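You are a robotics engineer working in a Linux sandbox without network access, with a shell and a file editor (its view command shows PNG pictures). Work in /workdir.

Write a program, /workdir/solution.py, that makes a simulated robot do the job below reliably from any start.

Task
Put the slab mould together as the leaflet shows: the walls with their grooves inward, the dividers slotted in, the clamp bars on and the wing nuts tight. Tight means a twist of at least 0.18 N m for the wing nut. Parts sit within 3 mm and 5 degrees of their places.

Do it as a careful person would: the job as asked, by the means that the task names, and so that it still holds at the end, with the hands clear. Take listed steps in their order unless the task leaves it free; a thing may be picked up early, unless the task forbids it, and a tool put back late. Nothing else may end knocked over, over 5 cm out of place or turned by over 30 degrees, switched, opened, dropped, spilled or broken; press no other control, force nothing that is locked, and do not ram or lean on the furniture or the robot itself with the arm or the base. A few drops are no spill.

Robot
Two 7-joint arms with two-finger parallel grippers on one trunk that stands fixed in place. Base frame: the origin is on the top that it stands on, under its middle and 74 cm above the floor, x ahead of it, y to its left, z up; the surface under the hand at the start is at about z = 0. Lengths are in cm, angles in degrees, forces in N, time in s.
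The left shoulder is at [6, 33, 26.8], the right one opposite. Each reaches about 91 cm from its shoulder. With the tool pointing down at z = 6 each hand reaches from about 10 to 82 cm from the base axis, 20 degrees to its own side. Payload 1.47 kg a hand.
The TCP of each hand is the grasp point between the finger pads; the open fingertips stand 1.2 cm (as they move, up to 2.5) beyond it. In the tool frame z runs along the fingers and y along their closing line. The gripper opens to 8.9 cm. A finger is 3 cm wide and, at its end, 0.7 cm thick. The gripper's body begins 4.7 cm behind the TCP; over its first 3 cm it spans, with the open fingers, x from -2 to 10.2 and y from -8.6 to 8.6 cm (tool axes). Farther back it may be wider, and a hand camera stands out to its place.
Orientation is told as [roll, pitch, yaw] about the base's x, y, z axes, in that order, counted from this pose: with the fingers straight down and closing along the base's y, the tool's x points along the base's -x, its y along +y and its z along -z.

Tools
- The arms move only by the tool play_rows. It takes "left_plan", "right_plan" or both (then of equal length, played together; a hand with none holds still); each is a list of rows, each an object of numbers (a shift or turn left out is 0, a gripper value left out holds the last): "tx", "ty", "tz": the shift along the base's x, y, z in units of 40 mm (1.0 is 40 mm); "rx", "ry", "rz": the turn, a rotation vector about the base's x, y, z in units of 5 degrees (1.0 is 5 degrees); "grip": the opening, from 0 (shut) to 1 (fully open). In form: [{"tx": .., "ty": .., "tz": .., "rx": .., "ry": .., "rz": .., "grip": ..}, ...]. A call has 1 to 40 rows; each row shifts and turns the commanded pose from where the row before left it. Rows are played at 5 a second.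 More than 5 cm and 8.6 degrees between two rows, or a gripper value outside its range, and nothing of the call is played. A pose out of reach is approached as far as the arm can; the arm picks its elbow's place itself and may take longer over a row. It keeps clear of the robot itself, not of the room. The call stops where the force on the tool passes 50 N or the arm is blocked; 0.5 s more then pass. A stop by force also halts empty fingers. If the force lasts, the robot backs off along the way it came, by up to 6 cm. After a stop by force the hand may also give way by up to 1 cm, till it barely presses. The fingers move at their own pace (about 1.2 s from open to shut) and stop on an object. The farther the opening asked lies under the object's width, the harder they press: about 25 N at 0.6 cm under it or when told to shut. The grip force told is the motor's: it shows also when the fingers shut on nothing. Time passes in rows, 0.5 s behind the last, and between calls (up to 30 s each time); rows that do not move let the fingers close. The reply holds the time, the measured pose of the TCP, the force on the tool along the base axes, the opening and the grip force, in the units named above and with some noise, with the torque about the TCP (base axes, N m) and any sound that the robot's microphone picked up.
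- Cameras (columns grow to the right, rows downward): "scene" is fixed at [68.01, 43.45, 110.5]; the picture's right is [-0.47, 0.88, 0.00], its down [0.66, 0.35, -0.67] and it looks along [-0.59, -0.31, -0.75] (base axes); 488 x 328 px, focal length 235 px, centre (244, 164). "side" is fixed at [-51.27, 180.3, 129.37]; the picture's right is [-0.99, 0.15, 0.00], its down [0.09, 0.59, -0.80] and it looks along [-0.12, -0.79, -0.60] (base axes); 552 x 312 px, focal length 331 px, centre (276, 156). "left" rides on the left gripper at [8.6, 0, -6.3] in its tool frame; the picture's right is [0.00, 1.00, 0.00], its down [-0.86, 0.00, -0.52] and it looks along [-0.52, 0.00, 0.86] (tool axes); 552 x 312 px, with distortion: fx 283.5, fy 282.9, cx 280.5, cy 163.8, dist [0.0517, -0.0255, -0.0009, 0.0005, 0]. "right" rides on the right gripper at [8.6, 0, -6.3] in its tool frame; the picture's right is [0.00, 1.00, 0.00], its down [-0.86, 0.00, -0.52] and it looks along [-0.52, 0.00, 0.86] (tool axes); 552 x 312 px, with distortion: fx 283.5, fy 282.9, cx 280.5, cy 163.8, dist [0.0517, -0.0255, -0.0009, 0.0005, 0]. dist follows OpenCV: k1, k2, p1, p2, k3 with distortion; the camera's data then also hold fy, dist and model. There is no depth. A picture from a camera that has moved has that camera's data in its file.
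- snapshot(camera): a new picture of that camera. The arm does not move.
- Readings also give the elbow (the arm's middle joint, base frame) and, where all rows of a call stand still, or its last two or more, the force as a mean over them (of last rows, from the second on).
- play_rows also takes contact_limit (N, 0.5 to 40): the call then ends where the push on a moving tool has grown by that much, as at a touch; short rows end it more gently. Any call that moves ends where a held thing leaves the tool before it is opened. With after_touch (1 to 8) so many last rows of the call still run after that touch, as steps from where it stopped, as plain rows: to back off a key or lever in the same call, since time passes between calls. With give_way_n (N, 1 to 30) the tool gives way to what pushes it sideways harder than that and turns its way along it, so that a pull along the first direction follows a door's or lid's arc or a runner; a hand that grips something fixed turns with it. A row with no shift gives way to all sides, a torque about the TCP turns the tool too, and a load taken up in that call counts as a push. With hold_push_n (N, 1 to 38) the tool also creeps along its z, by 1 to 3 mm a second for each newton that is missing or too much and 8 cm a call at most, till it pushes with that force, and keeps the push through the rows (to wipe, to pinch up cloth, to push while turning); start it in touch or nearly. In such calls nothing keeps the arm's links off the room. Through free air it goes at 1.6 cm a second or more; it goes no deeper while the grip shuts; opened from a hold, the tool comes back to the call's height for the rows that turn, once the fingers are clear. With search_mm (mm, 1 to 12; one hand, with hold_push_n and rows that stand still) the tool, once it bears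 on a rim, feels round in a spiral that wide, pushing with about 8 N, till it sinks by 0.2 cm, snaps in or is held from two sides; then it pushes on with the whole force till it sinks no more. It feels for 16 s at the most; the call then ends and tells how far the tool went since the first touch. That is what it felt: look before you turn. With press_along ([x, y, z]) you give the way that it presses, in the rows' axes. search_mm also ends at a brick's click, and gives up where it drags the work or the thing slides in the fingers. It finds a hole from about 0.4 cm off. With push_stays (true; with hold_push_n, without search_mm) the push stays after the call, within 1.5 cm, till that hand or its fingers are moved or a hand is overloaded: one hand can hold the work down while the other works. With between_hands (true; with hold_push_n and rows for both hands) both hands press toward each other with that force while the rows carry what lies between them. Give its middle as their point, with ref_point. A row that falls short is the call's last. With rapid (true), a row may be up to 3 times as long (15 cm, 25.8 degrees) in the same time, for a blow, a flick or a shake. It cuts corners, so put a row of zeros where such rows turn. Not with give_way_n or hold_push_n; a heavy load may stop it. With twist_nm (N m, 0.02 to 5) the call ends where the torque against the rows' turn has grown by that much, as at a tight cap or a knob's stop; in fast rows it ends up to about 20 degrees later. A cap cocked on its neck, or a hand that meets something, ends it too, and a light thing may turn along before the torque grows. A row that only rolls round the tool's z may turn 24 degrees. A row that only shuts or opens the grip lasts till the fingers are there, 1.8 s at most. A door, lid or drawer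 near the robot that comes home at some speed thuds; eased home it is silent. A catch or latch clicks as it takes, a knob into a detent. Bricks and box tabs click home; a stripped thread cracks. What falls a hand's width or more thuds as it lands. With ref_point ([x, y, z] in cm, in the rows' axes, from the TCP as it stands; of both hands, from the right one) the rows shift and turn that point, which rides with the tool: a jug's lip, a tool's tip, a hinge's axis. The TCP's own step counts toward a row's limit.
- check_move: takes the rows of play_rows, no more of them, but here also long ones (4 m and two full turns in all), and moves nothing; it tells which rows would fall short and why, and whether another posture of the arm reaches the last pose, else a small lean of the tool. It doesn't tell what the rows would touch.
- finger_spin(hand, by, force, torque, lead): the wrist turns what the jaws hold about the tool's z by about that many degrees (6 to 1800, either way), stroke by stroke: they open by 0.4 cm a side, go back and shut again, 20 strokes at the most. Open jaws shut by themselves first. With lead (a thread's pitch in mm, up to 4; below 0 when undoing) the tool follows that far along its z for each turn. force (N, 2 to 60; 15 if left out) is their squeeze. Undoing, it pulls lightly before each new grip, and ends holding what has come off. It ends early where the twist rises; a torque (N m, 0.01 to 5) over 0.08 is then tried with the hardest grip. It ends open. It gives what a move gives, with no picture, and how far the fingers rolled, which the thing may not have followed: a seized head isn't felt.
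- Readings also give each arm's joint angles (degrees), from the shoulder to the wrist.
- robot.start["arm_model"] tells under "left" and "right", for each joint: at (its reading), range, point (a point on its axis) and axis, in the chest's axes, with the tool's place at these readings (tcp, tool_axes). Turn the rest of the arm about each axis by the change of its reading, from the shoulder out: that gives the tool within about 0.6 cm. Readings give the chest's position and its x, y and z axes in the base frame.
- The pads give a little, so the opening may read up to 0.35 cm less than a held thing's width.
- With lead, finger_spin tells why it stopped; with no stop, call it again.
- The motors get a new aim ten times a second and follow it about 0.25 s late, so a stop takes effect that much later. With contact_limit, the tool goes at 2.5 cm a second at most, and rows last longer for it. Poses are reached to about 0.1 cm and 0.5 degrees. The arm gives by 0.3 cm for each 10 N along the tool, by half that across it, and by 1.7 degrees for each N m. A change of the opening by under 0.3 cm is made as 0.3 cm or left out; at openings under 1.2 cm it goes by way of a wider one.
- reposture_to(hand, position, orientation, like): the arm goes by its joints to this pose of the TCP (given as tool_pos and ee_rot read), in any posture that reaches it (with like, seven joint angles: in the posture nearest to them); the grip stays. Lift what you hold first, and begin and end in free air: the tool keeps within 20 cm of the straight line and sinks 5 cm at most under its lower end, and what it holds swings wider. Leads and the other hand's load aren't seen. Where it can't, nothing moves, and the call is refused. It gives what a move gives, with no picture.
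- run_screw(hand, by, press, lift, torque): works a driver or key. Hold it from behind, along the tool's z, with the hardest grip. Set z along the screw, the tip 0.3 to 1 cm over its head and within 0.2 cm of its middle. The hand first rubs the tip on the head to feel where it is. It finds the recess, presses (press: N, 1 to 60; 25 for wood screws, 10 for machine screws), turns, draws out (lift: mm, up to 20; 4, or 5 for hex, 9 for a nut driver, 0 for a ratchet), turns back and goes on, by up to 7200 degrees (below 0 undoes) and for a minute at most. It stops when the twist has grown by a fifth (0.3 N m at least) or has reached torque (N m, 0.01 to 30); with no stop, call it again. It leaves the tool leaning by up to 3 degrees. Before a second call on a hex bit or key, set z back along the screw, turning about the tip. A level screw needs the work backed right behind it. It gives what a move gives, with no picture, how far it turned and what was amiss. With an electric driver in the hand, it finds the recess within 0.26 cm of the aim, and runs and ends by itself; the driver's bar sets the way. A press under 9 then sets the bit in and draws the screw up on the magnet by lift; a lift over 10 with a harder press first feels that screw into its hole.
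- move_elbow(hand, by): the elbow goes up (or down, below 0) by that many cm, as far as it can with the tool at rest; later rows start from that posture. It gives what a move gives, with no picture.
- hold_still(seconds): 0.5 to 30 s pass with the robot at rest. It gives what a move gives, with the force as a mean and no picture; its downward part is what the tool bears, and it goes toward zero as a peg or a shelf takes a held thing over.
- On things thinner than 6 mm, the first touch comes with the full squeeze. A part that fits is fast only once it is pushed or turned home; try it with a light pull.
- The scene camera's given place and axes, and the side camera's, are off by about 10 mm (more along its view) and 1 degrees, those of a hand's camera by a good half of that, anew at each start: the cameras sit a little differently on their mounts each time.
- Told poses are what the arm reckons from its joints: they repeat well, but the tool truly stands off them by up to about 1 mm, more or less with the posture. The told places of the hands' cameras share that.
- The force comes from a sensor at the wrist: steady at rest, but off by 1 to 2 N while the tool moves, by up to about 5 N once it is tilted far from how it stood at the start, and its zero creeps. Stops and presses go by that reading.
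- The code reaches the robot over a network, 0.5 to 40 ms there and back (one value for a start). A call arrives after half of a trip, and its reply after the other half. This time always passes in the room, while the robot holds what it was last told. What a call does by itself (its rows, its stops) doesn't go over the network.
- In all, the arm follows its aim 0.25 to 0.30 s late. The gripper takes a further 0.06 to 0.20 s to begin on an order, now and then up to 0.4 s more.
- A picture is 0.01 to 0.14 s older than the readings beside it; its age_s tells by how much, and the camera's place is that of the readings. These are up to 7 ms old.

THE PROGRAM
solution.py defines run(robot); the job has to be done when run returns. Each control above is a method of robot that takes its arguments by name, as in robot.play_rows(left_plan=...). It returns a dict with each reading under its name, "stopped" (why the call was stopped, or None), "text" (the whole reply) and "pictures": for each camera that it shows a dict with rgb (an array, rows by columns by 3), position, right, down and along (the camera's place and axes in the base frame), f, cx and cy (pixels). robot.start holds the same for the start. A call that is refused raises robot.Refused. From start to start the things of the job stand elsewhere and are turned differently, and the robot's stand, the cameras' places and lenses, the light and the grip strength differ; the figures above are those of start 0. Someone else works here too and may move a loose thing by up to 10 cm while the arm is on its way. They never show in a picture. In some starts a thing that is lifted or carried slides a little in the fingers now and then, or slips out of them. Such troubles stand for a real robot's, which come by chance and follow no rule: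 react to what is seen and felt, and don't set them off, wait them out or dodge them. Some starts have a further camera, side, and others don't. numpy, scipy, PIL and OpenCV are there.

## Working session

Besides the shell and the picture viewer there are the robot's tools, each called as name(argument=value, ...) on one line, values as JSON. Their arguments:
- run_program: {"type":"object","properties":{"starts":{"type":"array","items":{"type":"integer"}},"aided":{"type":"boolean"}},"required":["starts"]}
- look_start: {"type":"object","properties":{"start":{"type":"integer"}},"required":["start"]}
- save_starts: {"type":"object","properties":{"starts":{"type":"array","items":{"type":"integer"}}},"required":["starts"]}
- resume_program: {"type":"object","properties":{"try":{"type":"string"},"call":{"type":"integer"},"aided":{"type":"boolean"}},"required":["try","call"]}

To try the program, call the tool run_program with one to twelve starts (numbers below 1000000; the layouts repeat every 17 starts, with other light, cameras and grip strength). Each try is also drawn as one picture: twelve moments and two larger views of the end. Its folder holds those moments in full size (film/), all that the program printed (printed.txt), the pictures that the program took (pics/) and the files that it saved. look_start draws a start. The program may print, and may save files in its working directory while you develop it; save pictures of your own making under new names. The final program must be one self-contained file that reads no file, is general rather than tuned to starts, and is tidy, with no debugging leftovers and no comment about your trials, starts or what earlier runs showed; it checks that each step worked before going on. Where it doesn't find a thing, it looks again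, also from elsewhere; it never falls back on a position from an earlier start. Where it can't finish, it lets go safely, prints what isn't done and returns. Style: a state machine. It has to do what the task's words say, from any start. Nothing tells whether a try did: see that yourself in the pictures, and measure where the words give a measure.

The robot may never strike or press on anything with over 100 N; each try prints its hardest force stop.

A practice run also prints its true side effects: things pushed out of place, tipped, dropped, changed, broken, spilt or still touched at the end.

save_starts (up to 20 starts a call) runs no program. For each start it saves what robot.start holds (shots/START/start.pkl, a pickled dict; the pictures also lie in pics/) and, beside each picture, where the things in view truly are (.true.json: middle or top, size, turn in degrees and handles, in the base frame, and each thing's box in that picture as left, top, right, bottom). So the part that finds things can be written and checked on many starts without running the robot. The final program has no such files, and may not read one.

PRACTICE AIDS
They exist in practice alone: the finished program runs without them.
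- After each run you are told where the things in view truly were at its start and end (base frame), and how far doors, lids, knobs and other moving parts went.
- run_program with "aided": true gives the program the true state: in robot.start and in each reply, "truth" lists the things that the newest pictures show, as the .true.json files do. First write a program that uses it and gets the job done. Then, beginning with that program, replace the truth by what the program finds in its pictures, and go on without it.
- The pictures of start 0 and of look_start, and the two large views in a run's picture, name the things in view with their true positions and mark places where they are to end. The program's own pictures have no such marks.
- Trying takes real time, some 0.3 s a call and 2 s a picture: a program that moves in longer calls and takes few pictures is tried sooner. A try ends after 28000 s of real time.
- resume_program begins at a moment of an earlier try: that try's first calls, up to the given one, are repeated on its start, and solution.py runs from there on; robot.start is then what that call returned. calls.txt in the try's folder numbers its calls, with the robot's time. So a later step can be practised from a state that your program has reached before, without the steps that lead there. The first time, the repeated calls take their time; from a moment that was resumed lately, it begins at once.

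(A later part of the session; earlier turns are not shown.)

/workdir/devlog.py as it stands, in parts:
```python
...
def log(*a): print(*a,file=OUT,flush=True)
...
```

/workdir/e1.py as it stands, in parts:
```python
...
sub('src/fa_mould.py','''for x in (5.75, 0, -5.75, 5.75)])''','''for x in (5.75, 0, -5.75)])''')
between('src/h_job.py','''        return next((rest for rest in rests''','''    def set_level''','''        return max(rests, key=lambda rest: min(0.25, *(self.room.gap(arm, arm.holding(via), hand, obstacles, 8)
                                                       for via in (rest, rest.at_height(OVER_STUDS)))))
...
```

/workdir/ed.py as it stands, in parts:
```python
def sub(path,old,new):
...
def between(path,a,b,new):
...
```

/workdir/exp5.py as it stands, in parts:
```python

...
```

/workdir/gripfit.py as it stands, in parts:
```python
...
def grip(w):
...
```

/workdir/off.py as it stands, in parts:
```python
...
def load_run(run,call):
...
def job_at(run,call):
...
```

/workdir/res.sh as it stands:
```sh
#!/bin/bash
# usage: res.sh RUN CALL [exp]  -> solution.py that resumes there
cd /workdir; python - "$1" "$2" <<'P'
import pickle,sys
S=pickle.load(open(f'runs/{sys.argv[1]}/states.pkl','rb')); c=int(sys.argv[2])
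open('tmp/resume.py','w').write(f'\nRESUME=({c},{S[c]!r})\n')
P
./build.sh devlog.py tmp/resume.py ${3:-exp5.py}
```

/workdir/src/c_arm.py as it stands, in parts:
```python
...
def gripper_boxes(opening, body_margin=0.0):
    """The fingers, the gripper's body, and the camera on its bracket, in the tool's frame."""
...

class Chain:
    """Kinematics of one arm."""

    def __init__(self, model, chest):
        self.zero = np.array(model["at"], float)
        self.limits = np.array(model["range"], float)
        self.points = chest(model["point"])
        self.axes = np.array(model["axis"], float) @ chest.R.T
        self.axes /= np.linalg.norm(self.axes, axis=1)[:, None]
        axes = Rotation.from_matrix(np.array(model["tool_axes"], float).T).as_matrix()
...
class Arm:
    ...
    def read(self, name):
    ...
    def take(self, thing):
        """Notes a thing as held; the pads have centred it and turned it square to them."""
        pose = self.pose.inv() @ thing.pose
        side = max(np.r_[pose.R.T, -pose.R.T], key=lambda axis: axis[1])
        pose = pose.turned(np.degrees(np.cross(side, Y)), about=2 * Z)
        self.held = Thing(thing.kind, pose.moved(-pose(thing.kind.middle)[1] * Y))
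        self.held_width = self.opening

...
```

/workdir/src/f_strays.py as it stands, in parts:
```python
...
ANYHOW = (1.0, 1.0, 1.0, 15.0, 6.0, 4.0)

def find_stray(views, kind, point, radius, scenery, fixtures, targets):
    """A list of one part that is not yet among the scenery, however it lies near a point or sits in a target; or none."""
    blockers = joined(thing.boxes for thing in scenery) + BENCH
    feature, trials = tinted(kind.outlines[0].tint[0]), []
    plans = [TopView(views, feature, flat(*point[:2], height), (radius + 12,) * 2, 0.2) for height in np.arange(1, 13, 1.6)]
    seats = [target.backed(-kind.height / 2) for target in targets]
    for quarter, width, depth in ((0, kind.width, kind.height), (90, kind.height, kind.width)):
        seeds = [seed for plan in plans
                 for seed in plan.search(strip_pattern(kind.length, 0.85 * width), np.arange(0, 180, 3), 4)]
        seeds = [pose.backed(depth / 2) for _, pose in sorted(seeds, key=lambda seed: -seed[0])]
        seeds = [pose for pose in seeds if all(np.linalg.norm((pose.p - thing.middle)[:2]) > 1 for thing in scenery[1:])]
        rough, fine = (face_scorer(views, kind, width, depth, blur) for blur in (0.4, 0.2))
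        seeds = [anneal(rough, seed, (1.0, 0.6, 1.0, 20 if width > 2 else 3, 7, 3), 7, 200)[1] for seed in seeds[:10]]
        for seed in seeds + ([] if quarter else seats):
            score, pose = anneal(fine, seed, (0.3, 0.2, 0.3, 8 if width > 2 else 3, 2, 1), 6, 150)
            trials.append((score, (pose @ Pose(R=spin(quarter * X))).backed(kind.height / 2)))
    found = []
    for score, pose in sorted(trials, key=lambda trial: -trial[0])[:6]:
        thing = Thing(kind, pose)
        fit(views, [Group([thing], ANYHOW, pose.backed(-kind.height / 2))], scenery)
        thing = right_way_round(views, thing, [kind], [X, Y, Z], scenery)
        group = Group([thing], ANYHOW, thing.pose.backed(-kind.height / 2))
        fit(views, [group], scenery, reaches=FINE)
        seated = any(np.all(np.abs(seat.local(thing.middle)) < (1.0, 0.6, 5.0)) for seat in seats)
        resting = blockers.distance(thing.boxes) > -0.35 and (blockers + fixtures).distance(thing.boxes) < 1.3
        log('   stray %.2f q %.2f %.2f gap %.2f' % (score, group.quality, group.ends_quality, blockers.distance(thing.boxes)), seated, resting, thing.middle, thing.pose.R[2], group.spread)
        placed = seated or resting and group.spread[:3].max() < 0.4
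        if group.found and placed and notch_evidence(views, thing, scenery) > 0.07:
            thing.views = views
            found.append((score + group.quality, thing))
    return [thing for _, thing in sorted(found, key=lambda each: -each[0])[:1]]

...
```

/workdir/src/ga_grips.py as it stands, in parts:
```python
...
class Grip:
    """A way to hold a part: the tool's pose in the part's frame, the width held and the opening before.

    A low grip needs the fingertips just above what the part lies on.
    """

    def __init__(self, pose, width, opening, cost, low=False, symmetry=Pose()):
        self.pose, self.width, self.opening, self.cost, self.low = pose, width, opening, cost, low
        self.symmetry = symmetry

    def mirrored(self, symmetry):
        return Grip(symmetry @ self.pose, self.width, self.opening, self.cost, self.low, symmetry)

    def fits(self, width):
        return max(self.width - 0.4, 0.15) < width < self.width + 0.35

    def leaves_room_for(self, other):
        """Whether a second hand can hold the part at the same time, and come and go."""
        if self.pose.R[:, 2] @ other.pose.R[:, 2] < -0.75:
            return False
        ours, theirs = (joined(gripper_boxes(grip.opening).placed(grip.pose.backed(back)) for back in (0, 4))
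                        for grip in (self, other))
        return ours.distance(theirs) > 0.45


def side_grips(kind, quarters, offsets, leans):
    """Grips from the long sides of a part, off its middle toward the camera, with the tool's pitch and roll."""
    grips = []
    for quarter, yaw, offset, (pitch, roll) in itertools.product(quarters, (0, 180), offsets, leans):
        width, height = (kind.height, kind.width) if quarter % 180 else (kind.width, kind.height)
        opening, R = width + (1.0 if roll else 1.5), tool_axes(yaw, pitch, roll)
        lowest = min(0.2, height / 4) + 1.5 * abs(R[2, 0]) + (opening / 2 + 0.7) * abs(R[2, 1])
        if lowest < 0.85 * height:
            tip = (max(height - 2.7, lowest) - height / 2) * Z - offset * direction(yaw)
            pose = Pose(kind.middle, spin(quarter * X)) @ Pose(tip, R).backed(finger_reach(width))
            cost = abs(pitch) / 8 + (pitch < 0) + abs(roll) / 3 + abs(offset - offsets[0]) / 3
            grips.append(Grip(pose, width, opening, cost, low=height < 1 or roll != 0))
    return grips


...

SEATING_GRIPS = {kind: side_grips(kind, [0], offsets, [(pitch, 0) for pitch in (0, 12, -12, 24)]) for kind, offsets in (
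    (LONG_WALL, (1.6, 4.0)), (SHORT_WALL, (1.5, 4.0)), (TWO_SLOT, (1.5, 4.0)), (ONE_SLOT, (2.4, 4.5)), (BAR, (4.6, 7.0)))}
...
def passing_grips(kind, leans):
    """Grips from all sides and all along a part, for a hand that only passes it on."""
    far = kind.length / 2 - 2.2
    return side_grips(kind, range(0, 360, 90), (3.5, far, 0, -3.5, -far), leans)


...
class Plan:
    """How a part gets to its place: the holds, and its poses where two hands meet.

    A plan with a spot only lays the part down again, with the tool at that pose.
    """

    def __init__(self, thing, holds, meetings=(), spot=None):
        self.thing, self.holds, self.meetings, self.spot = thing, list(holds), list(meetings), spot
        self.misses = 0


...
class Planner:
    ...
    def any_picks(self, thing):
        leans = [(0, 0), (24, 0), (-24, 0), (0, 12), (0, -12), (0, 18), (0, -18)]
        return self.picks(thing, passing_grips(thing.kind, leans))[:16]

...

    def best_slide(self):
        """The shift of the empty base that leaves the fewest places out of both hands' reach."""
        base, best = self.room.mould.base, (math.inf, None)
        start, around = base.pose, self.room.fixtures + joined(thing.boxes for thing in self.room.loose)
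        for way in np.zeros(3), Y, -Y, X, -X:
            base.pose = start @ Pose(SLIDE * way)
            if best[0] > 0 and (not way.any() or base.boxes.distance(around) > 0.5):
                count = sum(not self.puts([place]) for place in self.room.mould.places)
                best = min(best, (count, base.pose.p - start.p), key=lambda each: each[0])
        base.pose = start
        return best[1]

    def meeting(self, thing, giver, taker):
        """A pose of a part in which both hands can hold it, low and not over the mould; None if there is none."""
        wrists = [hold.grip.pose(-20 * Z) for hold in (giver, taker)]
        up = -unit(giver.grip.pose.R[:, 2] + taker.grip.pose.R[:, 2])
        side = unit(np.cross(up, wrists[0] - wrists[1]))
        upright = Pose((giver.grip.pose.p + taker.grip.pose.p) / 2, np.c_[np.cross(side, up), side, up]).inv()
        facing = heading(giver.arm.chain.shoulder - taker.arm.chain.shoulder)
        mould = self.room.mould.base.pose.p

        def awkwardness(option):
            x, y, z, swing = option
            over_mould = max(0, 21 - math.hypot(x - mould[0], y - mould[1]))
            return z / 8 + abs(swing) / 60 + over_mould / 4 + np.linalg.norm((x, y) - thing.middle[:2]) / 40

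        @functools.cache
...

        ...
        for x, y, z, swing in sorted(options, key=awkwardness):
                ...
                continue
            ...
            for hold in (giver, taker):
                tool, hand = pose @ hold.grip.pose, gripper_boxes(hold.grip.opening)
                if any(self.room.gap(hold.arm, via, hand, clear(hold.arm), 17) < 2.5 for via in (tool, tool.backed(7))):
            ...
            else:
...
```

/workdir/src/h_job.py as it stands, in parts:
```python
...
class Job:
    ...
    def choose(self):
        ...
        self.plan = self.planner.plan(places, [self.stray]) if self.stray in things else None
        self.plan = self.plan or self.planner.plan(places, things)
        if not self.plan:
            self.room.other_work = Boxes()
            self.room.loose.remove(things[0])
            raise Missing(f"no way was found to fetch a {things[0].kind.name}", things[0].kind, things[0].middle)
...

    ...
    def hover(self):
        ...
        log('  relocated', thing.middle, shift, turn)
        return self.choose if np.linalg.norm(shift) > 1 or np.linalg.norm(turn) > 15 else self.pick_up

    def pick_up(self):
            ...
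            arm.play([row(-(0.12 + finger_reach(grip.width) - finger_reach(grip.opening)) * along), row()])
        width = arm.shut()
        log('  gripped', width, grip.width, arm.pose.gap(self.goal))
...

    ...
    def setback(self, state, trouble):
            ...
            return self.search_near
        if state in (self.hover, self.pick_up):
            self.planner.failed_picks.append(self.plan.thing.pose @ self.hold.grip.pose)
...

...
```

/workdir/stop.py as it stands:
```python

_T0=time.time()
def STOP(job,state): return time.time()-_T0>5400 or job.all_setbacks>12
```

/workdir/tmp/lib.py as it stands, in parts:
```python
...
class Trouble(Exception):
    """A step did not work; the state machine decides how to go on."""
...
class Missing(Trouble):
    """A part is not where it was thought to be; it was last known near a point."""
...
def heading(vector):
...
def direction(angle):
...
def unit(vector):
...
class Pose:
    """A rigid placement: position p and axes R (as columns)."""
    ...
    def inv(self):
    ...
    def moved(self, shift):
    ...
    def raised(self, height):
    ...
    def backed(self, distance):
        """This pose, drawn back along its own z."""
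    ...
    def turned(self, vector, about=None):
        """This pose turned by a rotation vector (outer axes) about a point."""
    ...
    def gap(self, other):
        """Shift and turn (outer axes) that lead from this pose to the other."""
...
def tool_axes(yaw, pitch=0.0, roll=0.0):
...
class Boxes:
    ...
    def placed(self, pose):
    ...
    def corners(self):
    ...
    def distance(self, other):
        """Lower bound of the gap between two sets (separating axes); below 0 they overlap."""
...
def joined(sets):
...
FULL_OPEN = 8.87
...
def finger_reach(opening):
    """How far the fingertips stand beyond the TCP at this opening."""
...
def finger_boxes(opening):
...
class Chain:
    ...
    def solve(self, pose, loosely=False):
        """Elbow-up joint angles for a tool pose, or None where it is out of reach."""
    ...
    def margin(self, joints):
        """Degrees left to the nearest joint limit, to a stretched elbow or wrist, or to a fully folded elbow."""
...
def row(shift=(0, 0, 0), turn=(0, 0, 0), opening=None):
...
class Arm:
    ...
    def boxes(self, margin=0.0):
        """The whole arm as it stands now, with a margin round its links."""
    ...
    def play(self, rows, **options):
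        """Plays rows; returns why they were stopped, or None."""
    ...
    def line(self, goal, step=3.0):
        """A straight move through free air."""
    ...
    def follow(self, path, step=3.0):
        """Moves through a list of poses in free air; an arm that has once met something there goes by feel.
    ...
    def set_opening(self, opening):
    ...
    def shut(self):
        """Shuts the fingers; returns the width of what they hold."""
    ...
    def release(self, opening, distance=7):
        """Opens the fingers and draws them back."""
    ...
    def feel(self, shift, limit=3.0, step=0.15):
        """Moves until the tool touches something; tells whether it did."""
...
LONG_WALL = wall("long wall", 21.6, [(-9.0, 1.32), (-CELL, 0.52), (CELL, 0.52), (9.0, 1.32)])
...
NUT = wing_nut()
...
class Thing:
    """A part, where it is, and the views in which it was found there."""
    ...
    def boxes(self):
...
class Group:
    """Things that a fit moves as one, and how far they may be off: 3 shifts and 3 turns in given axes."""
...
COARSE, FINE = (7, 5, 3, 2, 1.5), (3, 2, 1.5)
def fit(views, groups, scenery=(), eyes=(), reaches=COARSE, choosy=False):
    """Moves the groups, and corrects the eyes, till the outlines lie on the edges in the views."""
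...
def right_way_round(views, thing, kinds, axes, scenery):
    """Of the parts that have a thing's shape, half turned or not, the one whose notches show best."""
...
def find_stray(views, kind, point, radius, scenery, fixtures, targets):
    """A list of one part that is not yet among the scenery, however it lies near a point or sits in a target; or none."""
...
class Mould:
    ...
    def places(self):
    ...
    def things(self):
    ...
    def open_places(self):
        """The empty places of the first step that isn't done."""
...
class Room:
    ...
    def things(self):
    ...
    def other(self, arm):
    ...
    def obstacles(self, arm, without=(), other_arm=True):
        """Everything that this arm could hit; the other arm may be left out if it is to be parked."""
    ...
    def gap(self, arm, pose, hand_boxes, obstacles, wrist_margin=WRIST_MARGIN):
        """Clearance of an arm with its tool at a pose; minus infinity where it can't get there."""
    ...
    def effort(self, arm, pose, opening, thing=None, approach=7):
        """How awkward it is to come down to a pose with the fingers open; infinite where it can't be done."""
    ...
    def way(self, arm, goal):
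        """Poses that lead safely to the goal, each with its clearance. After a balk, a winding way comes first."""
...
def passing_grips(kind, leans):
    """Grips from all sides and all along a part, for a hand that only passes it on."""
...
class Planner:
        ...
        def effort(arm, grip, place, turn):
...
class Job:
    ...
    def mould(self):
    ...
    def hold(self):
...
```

```bash
cd /workdir && cat ed.py && cp -r src tmp/src_before_030 && python - <<'E'
from ed import *
f='src/ga_grips.py'
sub(f,'''    A low grip needs the fingertips just above what the part lies on.
    """

    def __init__(self, pose, width, opening, cost, low=False, symmetry=Pose()):
        self.pose, self.width, self.opening, self.cost, self.low = pose, width, opening, cost, low
        self.symmetry = symmetry
''','''    A low grip needs the fingertips just above what the part lies on. Fingers that come askew turn the part square.
    """

    def __init__(self, pose, width, opening, cost, low=False, symmetry=Pose()):
        self.pose, self.width, self.opening, self.cost, self.low = pose, width, opening, cost, low
        self.symmetry = symmetry
        self.squared = squared(pose.inv()).inv()
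''')
sub(f,'''        if self.pose.R[:, 2] @ other.pose.R[:, 2] < -0.75:
            return False
        ours, theirs = (joined(gripper_boxes(grip.opening).placed(grip.pose.backed(back)) for back in (0, 4))''','''        if self.squared.R[:, 2] @ other.squared.R[:, 2] < -0.75:
            return False
        ours, theirs = (joined(gripper_boxes(grip.opening).placed(grip.squared.backed(back)) for back in (0, 4))''')
sub(f,'''        opening, R = width + (1.0 if roll else 1.5), tool_axes(yaw, pitch, roll)
        lowest = min(0.2, height / 4) + 1.5 * abs(R[2, 0]) + (opening / 2 + 0.7) * abs(R[2, 1])
        if lowest < 0.85 * height:
            tip = (max(height - 2.7, lowest) - height / 2) * Z - offset * direction(yaw)
''','''        R = tool_axes(yaw, pitch, roll)
        lowest = min(0.2, height / 4) + 1.5 * abs(R[2, 0]) + (width / 2 + 1.2) * abs(R[2, 1])
        depth = min(2.7, height - lowest)
        if depth > 0.15 * height:
            opening = width + (1.0 + depth * abs(R[2, 1]) if roll else 1.5)
            tip = (height / 2 - depth) * Z - offset * direction(yaw) - depth / 2 * R[1, 2] / R[2, 2] * Y
''')
sub(f,'''    far = kind.length / 2 - 2.2
    return side_grips(kind, range(0, 360, 90), (3.5, far, 0, -3.5, -far), leans)
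''','''    far, end = kind.length / 2 - 2.2, kind.length / 2 - 0.3
    return side_grips(kind, range(0, 360, 90), (3.5, far, 0, -3.5, -far, end, -end), leans)
''')
sub(f,'''        leans = [(0, 0), (24, 0), (-24, 0), (0, 12), (0, -12), (0, 18), (0, -18)]
''','''        leans = list(itertools.product((0, 24, -24), (0, 12, -12, 20, -20)))
''')
sub(f,'''        wrists = [hold.grip.pose(-20 * Z) for hold in (giver, taker)]
        up = -unit(giver.grip.pose.R[:, 2] + taker.grip.pose.R[:, 2])
        side = unit(np.cross(up, wrists[0] - wrists[1]))
        upright = Pose((giver.grip.pose.p + taker.grip.pose.p) / 2, np.c_[np.cross(side, up), side, up]).inv()
''','''        first, second = giver.grip.squared, taker.grip.squared
        up = -unit(first.R[:, 2] + second.R[:, 2])
        side = unit(np.cross(up, first(-20 * Z) - second(-20 * Z)))
        upright = Pose((first.p + second.p) / 2, np.c_[np.cross(side, up), side, up]).inv()
''')
sub(f,'''                tool, hand = pose @ hold.grip.pose, gripper_boxes(hold.grip.opening)''','''                tool, hand = pose @ hold.grip.squared, gripper_boxes(hold.grip.opening)''')
f='src/c_arm.py'
sub(f,'''        pose = self.pose.inv() @ thing.pose
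        side = max(np.r_[pose.R.T, -pose.R.T], key=lambda axis: axis[1])
        pose = pose.turned(np.degrees(np.cross(side, Y)), about=2 * Z)
''','''        pose = squared(self.pose.inv() @ thing.pose)
''')
sub(f,'''class Chain:
''','''def squared(pose):
    """The pose of a part in the tool's frame once the pads have turned it square to them."""
    side = max(np.r_[pose.R.T, -pose.R.T], key=lambda axis: axis[1])
    return pose.turned(np.degrees(np.cross(side, Y)), about=1.6 * Z)


class Chain:
''')
E
for f in devlog.py off.py; do python - $f <<'E'
import sys
f=sys.argv[1]; s=open(f).read()
s=s.replace("    if job.plan: job.plan.__dict__.setdefault('misses',0)\n","    if job.plan: job.plan.__dict__.setdefault('misses',0); [h.grip.__dict__.setdefault('squared',squared(h.grip.pose.inv()).inv()) for h in job.plan.holds]\n")
open(f,'w').write(s)
E
done
./build.sh devlog.py stop.py exp5.py; cat > t50.py <<'E'
from off import *
job=job_at('029_start49',250)
room=job.room
R=np.array([[-1,0.03,0],[0,0,0],[-0.002,-0.821,-0.571]])
V,j2=load_run('029_start49',250)
found=find_stray(V[50:53],LONG_WALL,np.array([35.6,-3.2,2]),20,room.things,room.fixtures,[])
t=found[0]; room.loose.append(t); print(t.middle,t.pose.R)
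t0=time.time()
picks=job.planner.any_picks(t); print(len(picks),time.time()-t0)
for h in picks: P=t.pose@h.grip.pose; print(h.arm.hand,round(h.cost,1),h.grip.width,round(h.grip.opening,1),P.p,P.R[:,2],P.R[:,1])
plan=job.planner.plan(job.mould.open_places(),[t]); print(plan and [(h.arm.hand,h.grip.pose.p,h.grip.pose.R[:,2]) for h in plan.holds],time.time()-t0)
E
python t50.py
```

```text
def sub(path,old,new):
    s=open(path).read(); assert s.count(old)==1,(path,old,s.count(old)); open(path,'w').write(s.replace(old,new))
def between(path,a,b,new):
    s=open(path).read(); assert s.count(a)==1,(a,s.count(a)); i=s.index(a); j=s.index(b,i+1) if b else len(s); open(path,'w').write(s[:i]+new+s[j:])
    notches [0.0, np.float64(-0.03), 0.0, np.float64(-0.03)]
   stray 0.59 q 0.28 0.47 gap -2.69 False False [40.734 -2.14   3.801] [ 0.194 -0.032  0.98 ] [0.074 0.172 0.207 4.418 1.25  0.993]
    notches [0.0, 0.0, 0.0, 0.0]
   stray 0.59 q 0.00 0.50 gap -1.28 False False [40.13  -2.832  4.344] [-0.005  0.029  1.   ] [ 1.  1.  1. 15.  6.  4.]
    notches [np.float64(-0.0), 0.13, np.float64(-0.0), 0.13]
   stray 0.58 q 1.00 0.98 gap 0.03 False True [34.595 11.814  1.797] [-0.002 -0.821 -0.571] [0.014 0.01  0.005 0.205 0.051 0.095]
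    notches [np.float64(-0.0), 0.13, np.float64(-0.0), 0.13]
   stray 0.58 q 1.00 0.98 gap 0.03 False True [34.594 11.813  1.798] [ 0.002 -0.821  0.571] [0.014 0.01  0.005 0.205 0.051 0.095]
    notches [np.float64(-0.0), 0.13, np.float64(-0.0), 0.13]
   stray 0.58 q 1.00 0.98 gap 0.03 False True [34.595 11.814  1.797] [ 0.002 -0.821  0.571] [0.014 0.01  0.005 0.205 0.051 0.095]
    notches [np.float64(-0.0), 0.13, np.float64(-0.0), 0.13]
   stray 0.58 q 1.00 0.98 gap 0.03 False True [34.595 11.814  1.798] [ 0.002 -0.821  0.571] [0.014 0.01  0.005 0.204 0.051 0.095]
[34.595 11.814  1.797] [[-0.999 -0.018  0.03 ]
 [-0.035  0.571 -0.82 ]
 [-0.002 -0.821 -0.571]]
0 2.0552825927734375
None 6.901471376419067
```

```bash
cd /workdir && cat >> t50.py <<'E'
import collections
print('---')
leans=list(itertools.product((0,24,-24,40,-40),(0,12,-12,20,-20,30,-30)))
rows=[]
for g in passing_grips(t.kind,leans):
    P=t.pose@g.pose
    if P.R[2,2]>-0.4: continue
    for arm in room.arms:
        j=arm.chain.solve(P)
        if j is None or arm.chain.margin(j)<10: continue
        hand=gripper_boxes(g.opening,.7); ob=room.obstacles(arm,[t],other_arm=False)
        rows.append((room.gap(arm,P,hand,ob),room.gap(arm,P,gripper_boxes(g.opening,0),ob),finger_boxes(g.opening).placed(P).distance(ob),room.effort(arm,P,g.opening,t),arm.hand,g.width,g.opening,P.p,P.R[:,2],P.R[:,1]))
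rows.sort(key=lambda r:-r[0]); print(len(rows))
for r in rows[:14]: print(np.round(r[:4],2),*r[4:6],round(r[6],1),*r[7:])
E
python t50.py | sed -n '/^---/,$p'
```

```text
---
520
[-0.25  0.46  0.63   inf] left 5.0 6.0 [45.122 11.049  4.248] [-0.011  0.388 -0.922] [-0.033  0.921  0.388]
[-0.52 -0.26 -0.26   inf] right 5.0 6.5 [45.123 11.084  3.397] [-0.018  0.571 -0.821] [-0.03   0.82   0.571]
[-0.53 -0.26 -0.26   inf] left 5.0 6.5 [45.123 11.084  3.397] [-0.018  0.571 -0.821] [-0.03   0.82   0.571]
[-0.62 -0.62 -0.62   inf] right 1.2 3.6 [45.037 13.534  3.353] [ 0.017 -0.425 -0.905] [-0.031  0.905 -0.425]
[-0.62 -0.62 -0.62   inf] left 1.2 3.6 [45.037 13.534  3.353] [ 0.017 -0.425 -0.905] [-0.031  0.905 -0.425]
[-0.62 -0.62 -0.62   inf] right 1.2 3.6 [43.139 13.467  3.348] [ 0.017 -0.425 -0.905] [-0.031  0.905 -0.425]
[-0.62 -0.62 -0.62   inf] right 1.2 3.6 [43.139 13.467  3.348] [ 0.017 -0.425 -0.905] [ 0.031 -0.905  0.425]
[-0.62 -0.62 -0.62   inf] left 1.2 3.6 [43.139 13.467  3.348] [ 0.017 -0.425 -0.905] [-0.031  0.905 -0.425]
[-0.62 -0.62 -0.62   inf] left 1.2 3.6 [43.139 13.467  3.348] [ 0.017 -0.425 -0.905] [ 0.031 -0.905  0.425]
[-0.63 -0.63 -0.63   inf] left 1.2 3.6 [38.042 13.29   3.337] [ 0.017 -0.425 -0.905] [ 0.031 -0.905  0.425]
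[-0.63 -0.63 -0.63   inf] left 1.2 3.6 [38.042 13.29   3.337] [ 0.017 -0.425 -0.905] [-0.031  0.905 -0.425]
[-0.63 -0.63 -0.63   inf] right 1.2 3.6 [38.042 13.29   3.337] [ 0.017 -0.425 -0.905] [ 0.031 -0.905  0.425]
[-0.63 -0.63 -0.63   inf] right 1.2 3.6 [38.042 13.29   3.337] [ 0.017 -0.425 -0.905] [-0.031  0.905 -0.425]
[-0.64 -0.64 -0.64   inf] right 1.2 3.6 [34.544 13.167  3.329] [ 0.017 -0.425 -0.905] [ 0.031 -0.905  0.425]
```

```bash
cd /workdir && python - <<'E'
from ed import *
f='src/f_strays.py'
sub(f,'''def find_stray(''','''def fit_anyhow(views, kind, pose, scenery, rolls=(14, -14)):
    """The fit of a part that may lie in any way. Where only some edges agree, it is also rolled about its ridge."""
    thing = Thing(kind, pose)
    fit(views, [Group([thing], ANYHOW, pose.backed(-kind.height / 2))], scenery)
    thing = right_way_round(views, thing, [kind], [X, Y, Z], scenery)
    groups = [Group([thing], ANYHOW, thing.pose.backed(-kind.height / 2))]
    fit(views, groups, scenery, reaches=FINE)
    if 0.45 < groups[0].quality < 0.9:
        ridge = max(thing.boxes.corners()[0], key=lambda corner: corner[2])
        groups += [fit_anyhow(views, kind, thing.pose.turned(roll * thing.pose.R[:, 0], ridge), scenery, ()) for roll in rolls]
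    return max(groups, key=lambda group: group.quality + group.ends_quality / 2)


def find_stray(''')
sub(f,'''        thing = Thing(kind, pose)
        fit(views, [Group([thing], ANYHOW, pose.backed(-kind.height / 2))], scenery)
        thing = right_way_round(views, thing, [kind], [X, Y, Z], scenery)
        group = Group([thing], ANYHOW, thing.pose.backed(-kind.height / 2))
        fit(views, [group], scenery, reaches=FINE)
        seated''','''        group = fit_anyhow(views, kind, pose, scenery)
        thing = group.things[0]
        seated''')
f='src/ga_grips.py'
sub(f,'''SEATING_GRIPS = {''','''def pushing_grips(thing, way):
    """Places for shut fingertips behind the end of a part, from which they can push it one way."""
    behind = -np.sign(way @ thing.pose.R[:, 0]) * (thing.kind.length / 2 + 2.2)
    grips = []
    for share, depth, turn in itertools.product((0.5, 0.3, 0.7, 0.1, 0.9), (1.0, 0.1), range(0, 360, 90)):
        tip = Pose(thing.pose((behind, 0, share * thing.kind.height)) - depth * Z, tool_axes(heading(way) + turn))
        grips.append(Grip(thing.pose.inv() @ tip.backed(finger_reach(0)), 0, 0, 5 * abs(share - 0.5) - 3 * depth))
    return grips


SEATING_GRIPS = {''')
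sub(f,'''    A plan with a spot only lays the part down again, with the tool at that pose.
    """

    def __init__(self, thing, holds, meetings=(), spot=None):
        self.thing, self.holds, self.meetings, self.spot = thing, list(holds), list(meetings), spot
        self.misses = 0
''','''    A plan with a spot only lays the part down again, with the tool at that pose; one with a push only shifts it.
    """

    def __init__(self, thing, holds, meetings=(), spot=None, push=None):
        self.thing, self.holds, self.meetings = thing, list(holds), list(meetings)
        self.spot, self.push = spot, push
        self.misses = 0
''')
sub(f,'''    def best_slide(self):''','''    def push_free(self, thing):
        """A plan that pushes a part along its length, if possible to where a hand can get at it; or None."""
        start, options = thing.pose, []
        around = self.room.fixtures + joined(other.boxes for other in self.room.things if other is not thing)
        least = min(0, thing.boxes.distance(around)) - 0.4
        for distance in (4, -4, 7, -7):
            push = distance * unit(start.R[:, 0] * [1, 1, 0])
            holds = [hold for hold in self.picks(thing, pushing_grips(thing, push))
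                     if all(self.room.effort(hold.arm, (start @ hold.grip.pose).moved(share * push), 0, thing) < math.inf
                            for share in (0.5, 1))]
            thing.pose = start.moved(push - unit(push))
            if holds and thing.boxes.distance(around) > least:
                options.append((not self.any_picks(thing), abs(distance), Plan(thing, holds[:1], push=push)))
            thing.pose = start
        return min(options, key=lambda option: option[:2])[2] if options else None

    def best_slide(self):''')
f='src/h_job.py'
sub(f,'''        self.plan = self.plan or self.planner.plan(places, things)
''','''        self.plan = self.plan or self.planner.plan(places, things)
        if not self.plan and places[0].kind is not NUT:
            self.plan = next(filter(None, map(self.planner.push_free, things)), None)
''')
sub(f,'''        return self.choose if np.linalg.norm(shift) > 1 or np.linalg.norm(turn) > 15 else self.pick_up
''','''        if np.linalg.norm(shift) > 1 or np.linalg.norm(turn) > 15:
            return self.choose
        return self.pick_up if self.plan.push is None else self.push_part

    def push_part(self):
        """Pushes a part that no hand can get at a little way along its length."""
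        thing, arm = self.plan.thing, self.hold.arm
        if arm.feel(self.goal.p - arm.pose.p, step=0.3):
            raise Trouble(f"the fingers met something at the {thing.kind.name}")
        self.room.loose.remove(thing)
        arm.feel(self.plan.push, limit=5, step=0.25)
        arm.follow([arm.pose.moved(-0.5 * unit(self.plan.push)), arm.pose.raised(8)])
        arm.set_opening(FULL_OPEN)
        raise Missing(f"the {thing.kind.name} had to be pushed free", thing.kind, thing.middle + self.plan.push)
''')
sub(f,'''        if state in (self.hover, self.pick_up):''','''        if state in (self.hover, self.pick_up, self.push_part):''')
E
for f in devlog.py off.py; do python - $f <<'E'
import sys
f=sys.argv[1]; s=open(f).read()
s=s.replace("job.plan.__dict__.setdefault('misses',0); [","job.plan.__dict__.setdefault('misses',0); job.plan.__dict__.setdefault('push',None); [")
open(f,'w').write(s)
E
done
./build.sh devlog.py stop.py exp5.py; cat > t50.py <<'E'
from off import *
import off
job=job_at('029_start49',250)
room=job.room
V,j2=load_run('029_start49',134)
t0=time.time()
found=find_stray(V[33:37],LONG_WALL,np.array([33.07,14.45,2]),15,j2.room.things,room.fixtures,[])
print([(t.middle,t.pose.R[2]) for t in found],time.time()-t0)
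t=found[0]; room.loose.append(t)
plan=job.planner.push_free(t); h=plan.holds[0]; P=t.pose@h.grip.pose; print(plan.push,h.arm.hand,P.p,P.R[:,1],time.time()-t0)
t.pose=t.pose.moved(plan.push-unit(plan.push))
plan=job.planner.plan(job.mould.open_places(),[t]); print(plan and [(h.arm.hand,h.cost,h.grip.pose.p,h.grip.pose.R[:,2]) for h in plan.holds],time.time()-t0)
E
python t50.py | grep -v notches
```

```text
   stray 0.77 q 0.00 0.50 gap -1.27 False False [34.414 19.403  3.328] [ 0.005 -0.022 -1.   ] [ 1.  1.  1. 15.  6.  4.]
   stray 0.73 q 0.76 0.15 gap 0.04 False True [34.587 11.965  1.345] [ 0.001 -0.933  0.359] [0.019 0.006 0.004 0.118 0.043 0.063]
   stray 0.73 q 0.76 0.15 gap 0.04 False True [34.587 11.965  1.345] [ 0.001 -0.933  0.359] [0.019 0.006 0.004 0.118 0.043 0.063]
   stray 0.61 q 0.22 0.24 gap -1.41 False False [31.628 24.268  3.463] [-0.012 -0.029  1.   ] [0.012 0.045 0.013 0.977 0.1   0.07 ]
   stray 0.52 q 0.06 0.33 gap -1.01 False False [31.647 28.857  3.528] [-0.003  0.113  0.994] [0.074 0.361 0.387 5.585 2.234 2.014]
   stray 0.48 q 0.05 0.28 gap -2.17 False False [29.514 40.144 -0.454] [-0.075 -0.97  -0.231] [0.261 0.188 0.298 1.682 3.554 2.49 ]
[] 8.071835041046143Traceback (most recent call last):
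  File "/workdir/t50.py", line 9, in <module>
    t=found[0]; room.loose.append(t)
      ~~~~~^^^
IndexError: list index out of range
```

```bash
cd /workdir && python - <<'E'
from ed import *
f='src/f_strays.py'
between(f,'def fit_anyhow(','def find_stray(','''def fit_anyhow(views, kind, pose, scenery):
    """The fit of a part that may lie in any way, from a pose near it."""
    thing = Thing(kind, pose)
    fit(views, [Group([thing], ANYHOW, pose.backed(-kind.height / 2))], scenery)
    thing = right_way_round(views, thing, [kind], [X, Y, Z], scenery)
    group = Group([thing], ANYHOW, thing.pose.backed(-kind.height / 2))
    fit(views, [group], scenery, reaches=FINE)
    return group


''')
sub(f,'''    found = []
    for score, pose in sorted(trials, key=lambda trial: -trial[0])[:6]:
        group = fit_anyhow(views, kind, pose, scenery)
        thing = group.things[0]
''','''    fits = [(score, fit_anyhow(views, kind, pose, scenery)) for score, pose in sorted(trials, key=lambda trial: -trial[0])[:6]]
    score, best = max(fits, key=lambda each: each[1].quality)
    if 0.45 < best.quality < 0.9:  # only some edges agree, so the part may lie rolled about one of them
        pose, edges = best.things[0].pose, best.things[0].boxes.corners()[0, :4]
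        fits += [(score, fit_anyhow(views, kind, pose.turned(roll * pose.R[:, 0], edge), scenery))
                 for edge in edges for roll in (14, -14)]
    found = []
    for score, group in fits:
        thing = group.things[0]
''')
E
./build.sh devlog.py stop.py exp5.py;python t50.py | grep -v notches
```

```text
   stray 0.77 q 0.00 0.50 gap -1.27 False False [34.414 19.403  3.328] [ 0.005 -0.022 -1.   ] [ 1.  1.  1. 15.  6.  4.]
   stray 0.73 q 0.76 0.15 gap 0.04 False True [34.587 11.965  1.345] [ 0.001 -0.933  0.359] [0.019 0.006 0.004 0.118 0.043 0.063]
   stray 0.73 q 0.76 0.15 gap 0.04 False True [34.587 11.965  1.345] [ 0.001 -0.933  0.359] [0.019 0.006 0.004 0.118 0.043 0.063]
   stray 0.61 q 0.22 0.24 gap -1.41 False False [31.628 24.268  3.463] [-0.012 -0.029  1.   ] [0.012 0.045 0.013 0.977 0.1   0.07 ]
   stray 0.52 q 0.06 0.33 gap -1.01 False False [31.647 28.857  3.528] [-0.003  0.113  0.994] [0.074 0.361 0.387 5.585 2.234 2.014]
   stray 0.48 q 0.05 0.28 gap -2.17 False False [29.514 40.144 -0.454] [-0.075 -0.97  -0.231] [0.261 0.188 0.298 1.682 3.554 2.49 ]
   stray 0.73 q 0.84 0.99 gap -0.03 False True [34.585 11.739  1.816] [ 0.002 -0.818  0.575] [0.008 0.006 0.006 0.111 0.054 0.048]
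   stray 0.73 q 0.75 0.15 gap 0.04 False True [34.594 11.964  1.345] [ 0.001 -0.933  0.359] [0.019 0.006 0.004 0.12  0.043 0.063]
   stray 0.73 q 0.76 0.13 gap 0.05 False True [34.262 11.953  1.339] [ 0.001 -0.933  0.36 ] [0.025 0.006 0.005 0.118 0.045 0.064]
   stray 0.73 q 0.76 0.15 gap 0.04 False True [34.593 11.965  1.345] [ 0.001 -0.933  0.359] [0.019 0.006 0.004 0.119 0.043 0.063]
   stray 0.73 q 0.84 0.99 gap -0.03 False True [34.585 11.739  1.816] [ 0.002 -0.818  0.575] [0.008 0.006 0.006 0.111 0.055 0.048]
   stray 0.73 q 0.76 0.16 gap 0.04 False True [34.733 11.97   1.342] [ 0.001 -0.933  0.36 ] [0.019 0.006 0.005 0.117 0.043 0.062]
   stray 0.73 q 0.76 0.15 gap 0.04 False True [34.588 11.965  1.345] [ 0.001 -0.933  0.359] [0.019 0.006 0.004 0.119 0.043 0.063]
   stray 0.73 q 0.75 0.14 gap 0.04 False True [34.602 11.965  1.344] [ 0.001 -0.933  0.359] [0.02  0.006 0.004 0.119 0.043 0.063]
[(array([34.585, 11.739,  1.816]), array([ 0.002, -0.818,  0.575]))] 9.00572919845581
[3.998 0.139 0.   ] right [21.593 11.285  3.263] [ 0.999  0.035 -0.   ] 18.86761474609375
[('left', np.float64(8.722535498361236), array([ 8.6  , -2.639,  2.958]), array([ 0.   ,  0.978, -0.208])), ('right', np.float64(0.7460205464458368), array([-1.6  ,  0.   ,  4.825]), array([ 0.,  0., -1.]))] 21.532567501068115
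```

```bash
cd /workdir && python - <<'E'
from ed import *
f='src/h_job.py'
between(f,'        if np.linalg.norm(shift) > 1 or np.linalg.norm(turn) > 15:','        width = arm.shut()','''        return self.choose if np.linalg.norm(shift) > 1 or np.linalg.norm(turn) > 15 else self.reach_down

    def reach_down(self):
        """Feels down to the part; after a touch just short of the goal, the fingertips keep a little above that."""
        arm, grip, along = self.hold.arm, self.hold.grip, self.goal.R[:, 2]
        arm.line(self.goal.backed(3.5))
        touched = arm.feel(self.goal.p + 0.3 * grip.low * along - arm.pose.p, step=0.3)
        log('  down', touched, arm.pose.gap(self.goal))
        if touched and (self.goal.p - arm.pose.p) @ along > 0.5:
            arm.release(grip.opening)
            raise Trouble(f"the fingers met something at the {self.plan.thing.kind.name}")
        if touched:
            arm.play([row(-(0.12 + finger_reach(grip.width) - finger_reach(grip.opening)) * along), row()])
        return self.pick_up if self.plan.push is None else self.push_part

    def push_part(self):
        """Pushes a part that no hand can get at a little way along its length."""
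        thing, arm = self.plan.thing, self.hold.arm
        self.room.loose.remove(thing)
        arm.feel(self.plan.push, limit=5, step=0.25)
        log('  pushed', self.plan.push, arm.pose.p - self.goal.p)
        arm.follow([arm.pose.moved(-0.5 * unit(self.plan.push)), arm.pose.raised(8)])
        arm.set_opening(FULL_OPEN)
        raise Missing(f"the {thing.kind.name} had to be pushed free", thing.kind, thing.middle + self.plan.push)

    def pick_up(self):
        """Shuts the fingers on the part and lifts it."""
        thing, arm, grip = self.plan.thing, self.hold.arm, self.hold.grip
''')
sub(f,'''        if state in (self.hover, self.pick_up, self.push_part):''','''        if state in (self.hover, self.reach_down, self.pick_up):''')
E
sed -n '/def hover/,/def carry/p' src/h_job.py | tail -24; cat > stop2.py <<'E'

_T0=time.time()
def STOP(job,state): return time.time()-_T0>3000 or job.all_setbacks>12 or all(p.thing for p in job.mould.steps[0]) and state==job.choose
E
cat stop2.py exp5.py > tmp/exp_stop2.py; ./res.sh 029_start49 134 tmp/exp_stop2.py
```

```text
        arm.feel(self.plan.push, limit=5, step=0.25)
        log('  pushed', self.plan.push, arm.pose.p - self.goal.p)
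        arm.follow([arm.pose.moved(-0.5 * unit(self.plan.push)), arm.pose.raised(8)])
        arm.set_opening(FULL_OPEN)
        raise Missing(f"the {thing.kind.name} had to be pushed free", thing.kind, thing.middle + self.plan.push)

    def pick_up(self):
        """Shuts the fingers on the part and lifts it."""
        thing, arm, grip = self.plan.thing, self.hold.arm, self.hold.grip
        width = arm.shut()
        log('  gripped', width, grip.width, arm.pose.gap(self.goal))
        if not (grip.fits(width) or self.plan.spot and width > 0.2):
            arm.release(grip.opening)
            raise Trouble(f"the fingers missed the {thing.kind.name}")
        self.room.loose.remove(thing)
        arm.take(thing)
        arm.play([row(0.5 * Z), row()])
        if arm.feel(1.6 * Z, limit=10, step=0.4):
            arm.release(grip.opening)
            raise Missing(f"the {thing.kind.name} did not come free", thing.kind, thing.middle)
        arm.line(self.room.within_reach(arm, arm.pose.raised(5)))
        return self.carry

    def carry(self):
```

resume_program(try="029_start49", call=134, aided=true)

```text
start 49: the program ran to its end; ended at 1233 s after 365 calls; force stops 0; side effects: none; picture: runs/030_start49/film.png
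truly, at the start (base frame, cm): slab mould base middle [31.3, -3.3, 4.7], turned -87.0 degrees; long wall middle [34.4, 19.3, 3.3], turned -179.0 degrees; short wall middle [34.2, 29.3, 3.3], turned -179.0 degrees; one-slot divider middle [33.3, -24.4, 3.0], turned -178.0 degrees; clamp bar middle [30.6, -33.1, 1.4], turned -178.0 degrees; long wall middle [34.5, 14.3, 3.3], turned -179.0 degrees; short wall middle [34.3, 24.3, 3.3], turned -179.0 degrees; one-slot divider middle [33.5, -28.1, 3.0], turned -178.0 degrees; clamp bar middle [30.8, -38.3, 1.4], turned -178.0 degrees; two-slot divider middle [33.2, -20.7, 3.0], turned -178.0 degrees; wing nut middle [43.0, 38.9, 0.6], turned -49.0 degrees; leaflet middle [59.6, -2.4, 13.3], turned -90.0 degrees; parts holder middle [31.4, 21.8, 1.0], turned -89.0 degrees; parts holder middle [30.5, -29.8, 1.0], turned -88.0 degrees; soap blackberry middle [42.4, -46.0, 1.4], turned -90.0 degrees; green cake slice middle [33.1, -48.6, 3.1], turned 90.0 degrees
truly, at the end (base frame, cm): slab mould base middle [31.2, -3.6, 4.7], turned -88.0 degrees; long wall middle [40.0, -3.3, 4.5], turned 92.0 degrees; short wall middle [34.2, 29.4, 3.3], turned -179.0 degrees; one-slot divider middle [33.3, -24.4, 3.0], turned -178.0 degrees; clamp bar middle [30.6, -33.1, 1.4], turned -178.0 degrees; long wall middle [38.2, 11.4, 1.7], turned -179.0 degrees; short wall middle [34.3, 24.4, 3.3], turned -179.0 degrees; one-slot divider middle [33.5, -28.1, 3.0], turned -178.0 degrees; clamp bar middle [30.8, -38.3, 1.4], turned -178.0 degrees; two-slot divider middle [33.2, -20.7, 3.0], turned -178.0 degrees; wing nut middle [17.5, 37.2, 0.6], turned 34.0 degrees; wing nut middle [13.4, -11.0, 0.6], turned -26.0 degrees; green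 cake slice middle [23.4, -58.4, 3.1], turned -90.0 degrees; pink cake slice middle [23.4, -48.6, 3.1], turned 90.0 degrees; cake stand middle [29.4, -77.0, 2.6], turned -90.0 degrees; pink cake slice middle [33.1, -58.4, 3.1], turned -90.0 degrees
Setback: the long wall had to be pushed free.
Setback: the fingers missed the long wall.
Setback: the long wall is not where it was.
Setback: no way was found to fetch a long wall.
No long wall was found.
Not done: long wall, short wall, short wall, two-slot divider, one-slot divider, one-slot divider, clamp bar, clamp bar, wing nut, wing nut, wing nut, wing nut, tightening the wing nuts.
```

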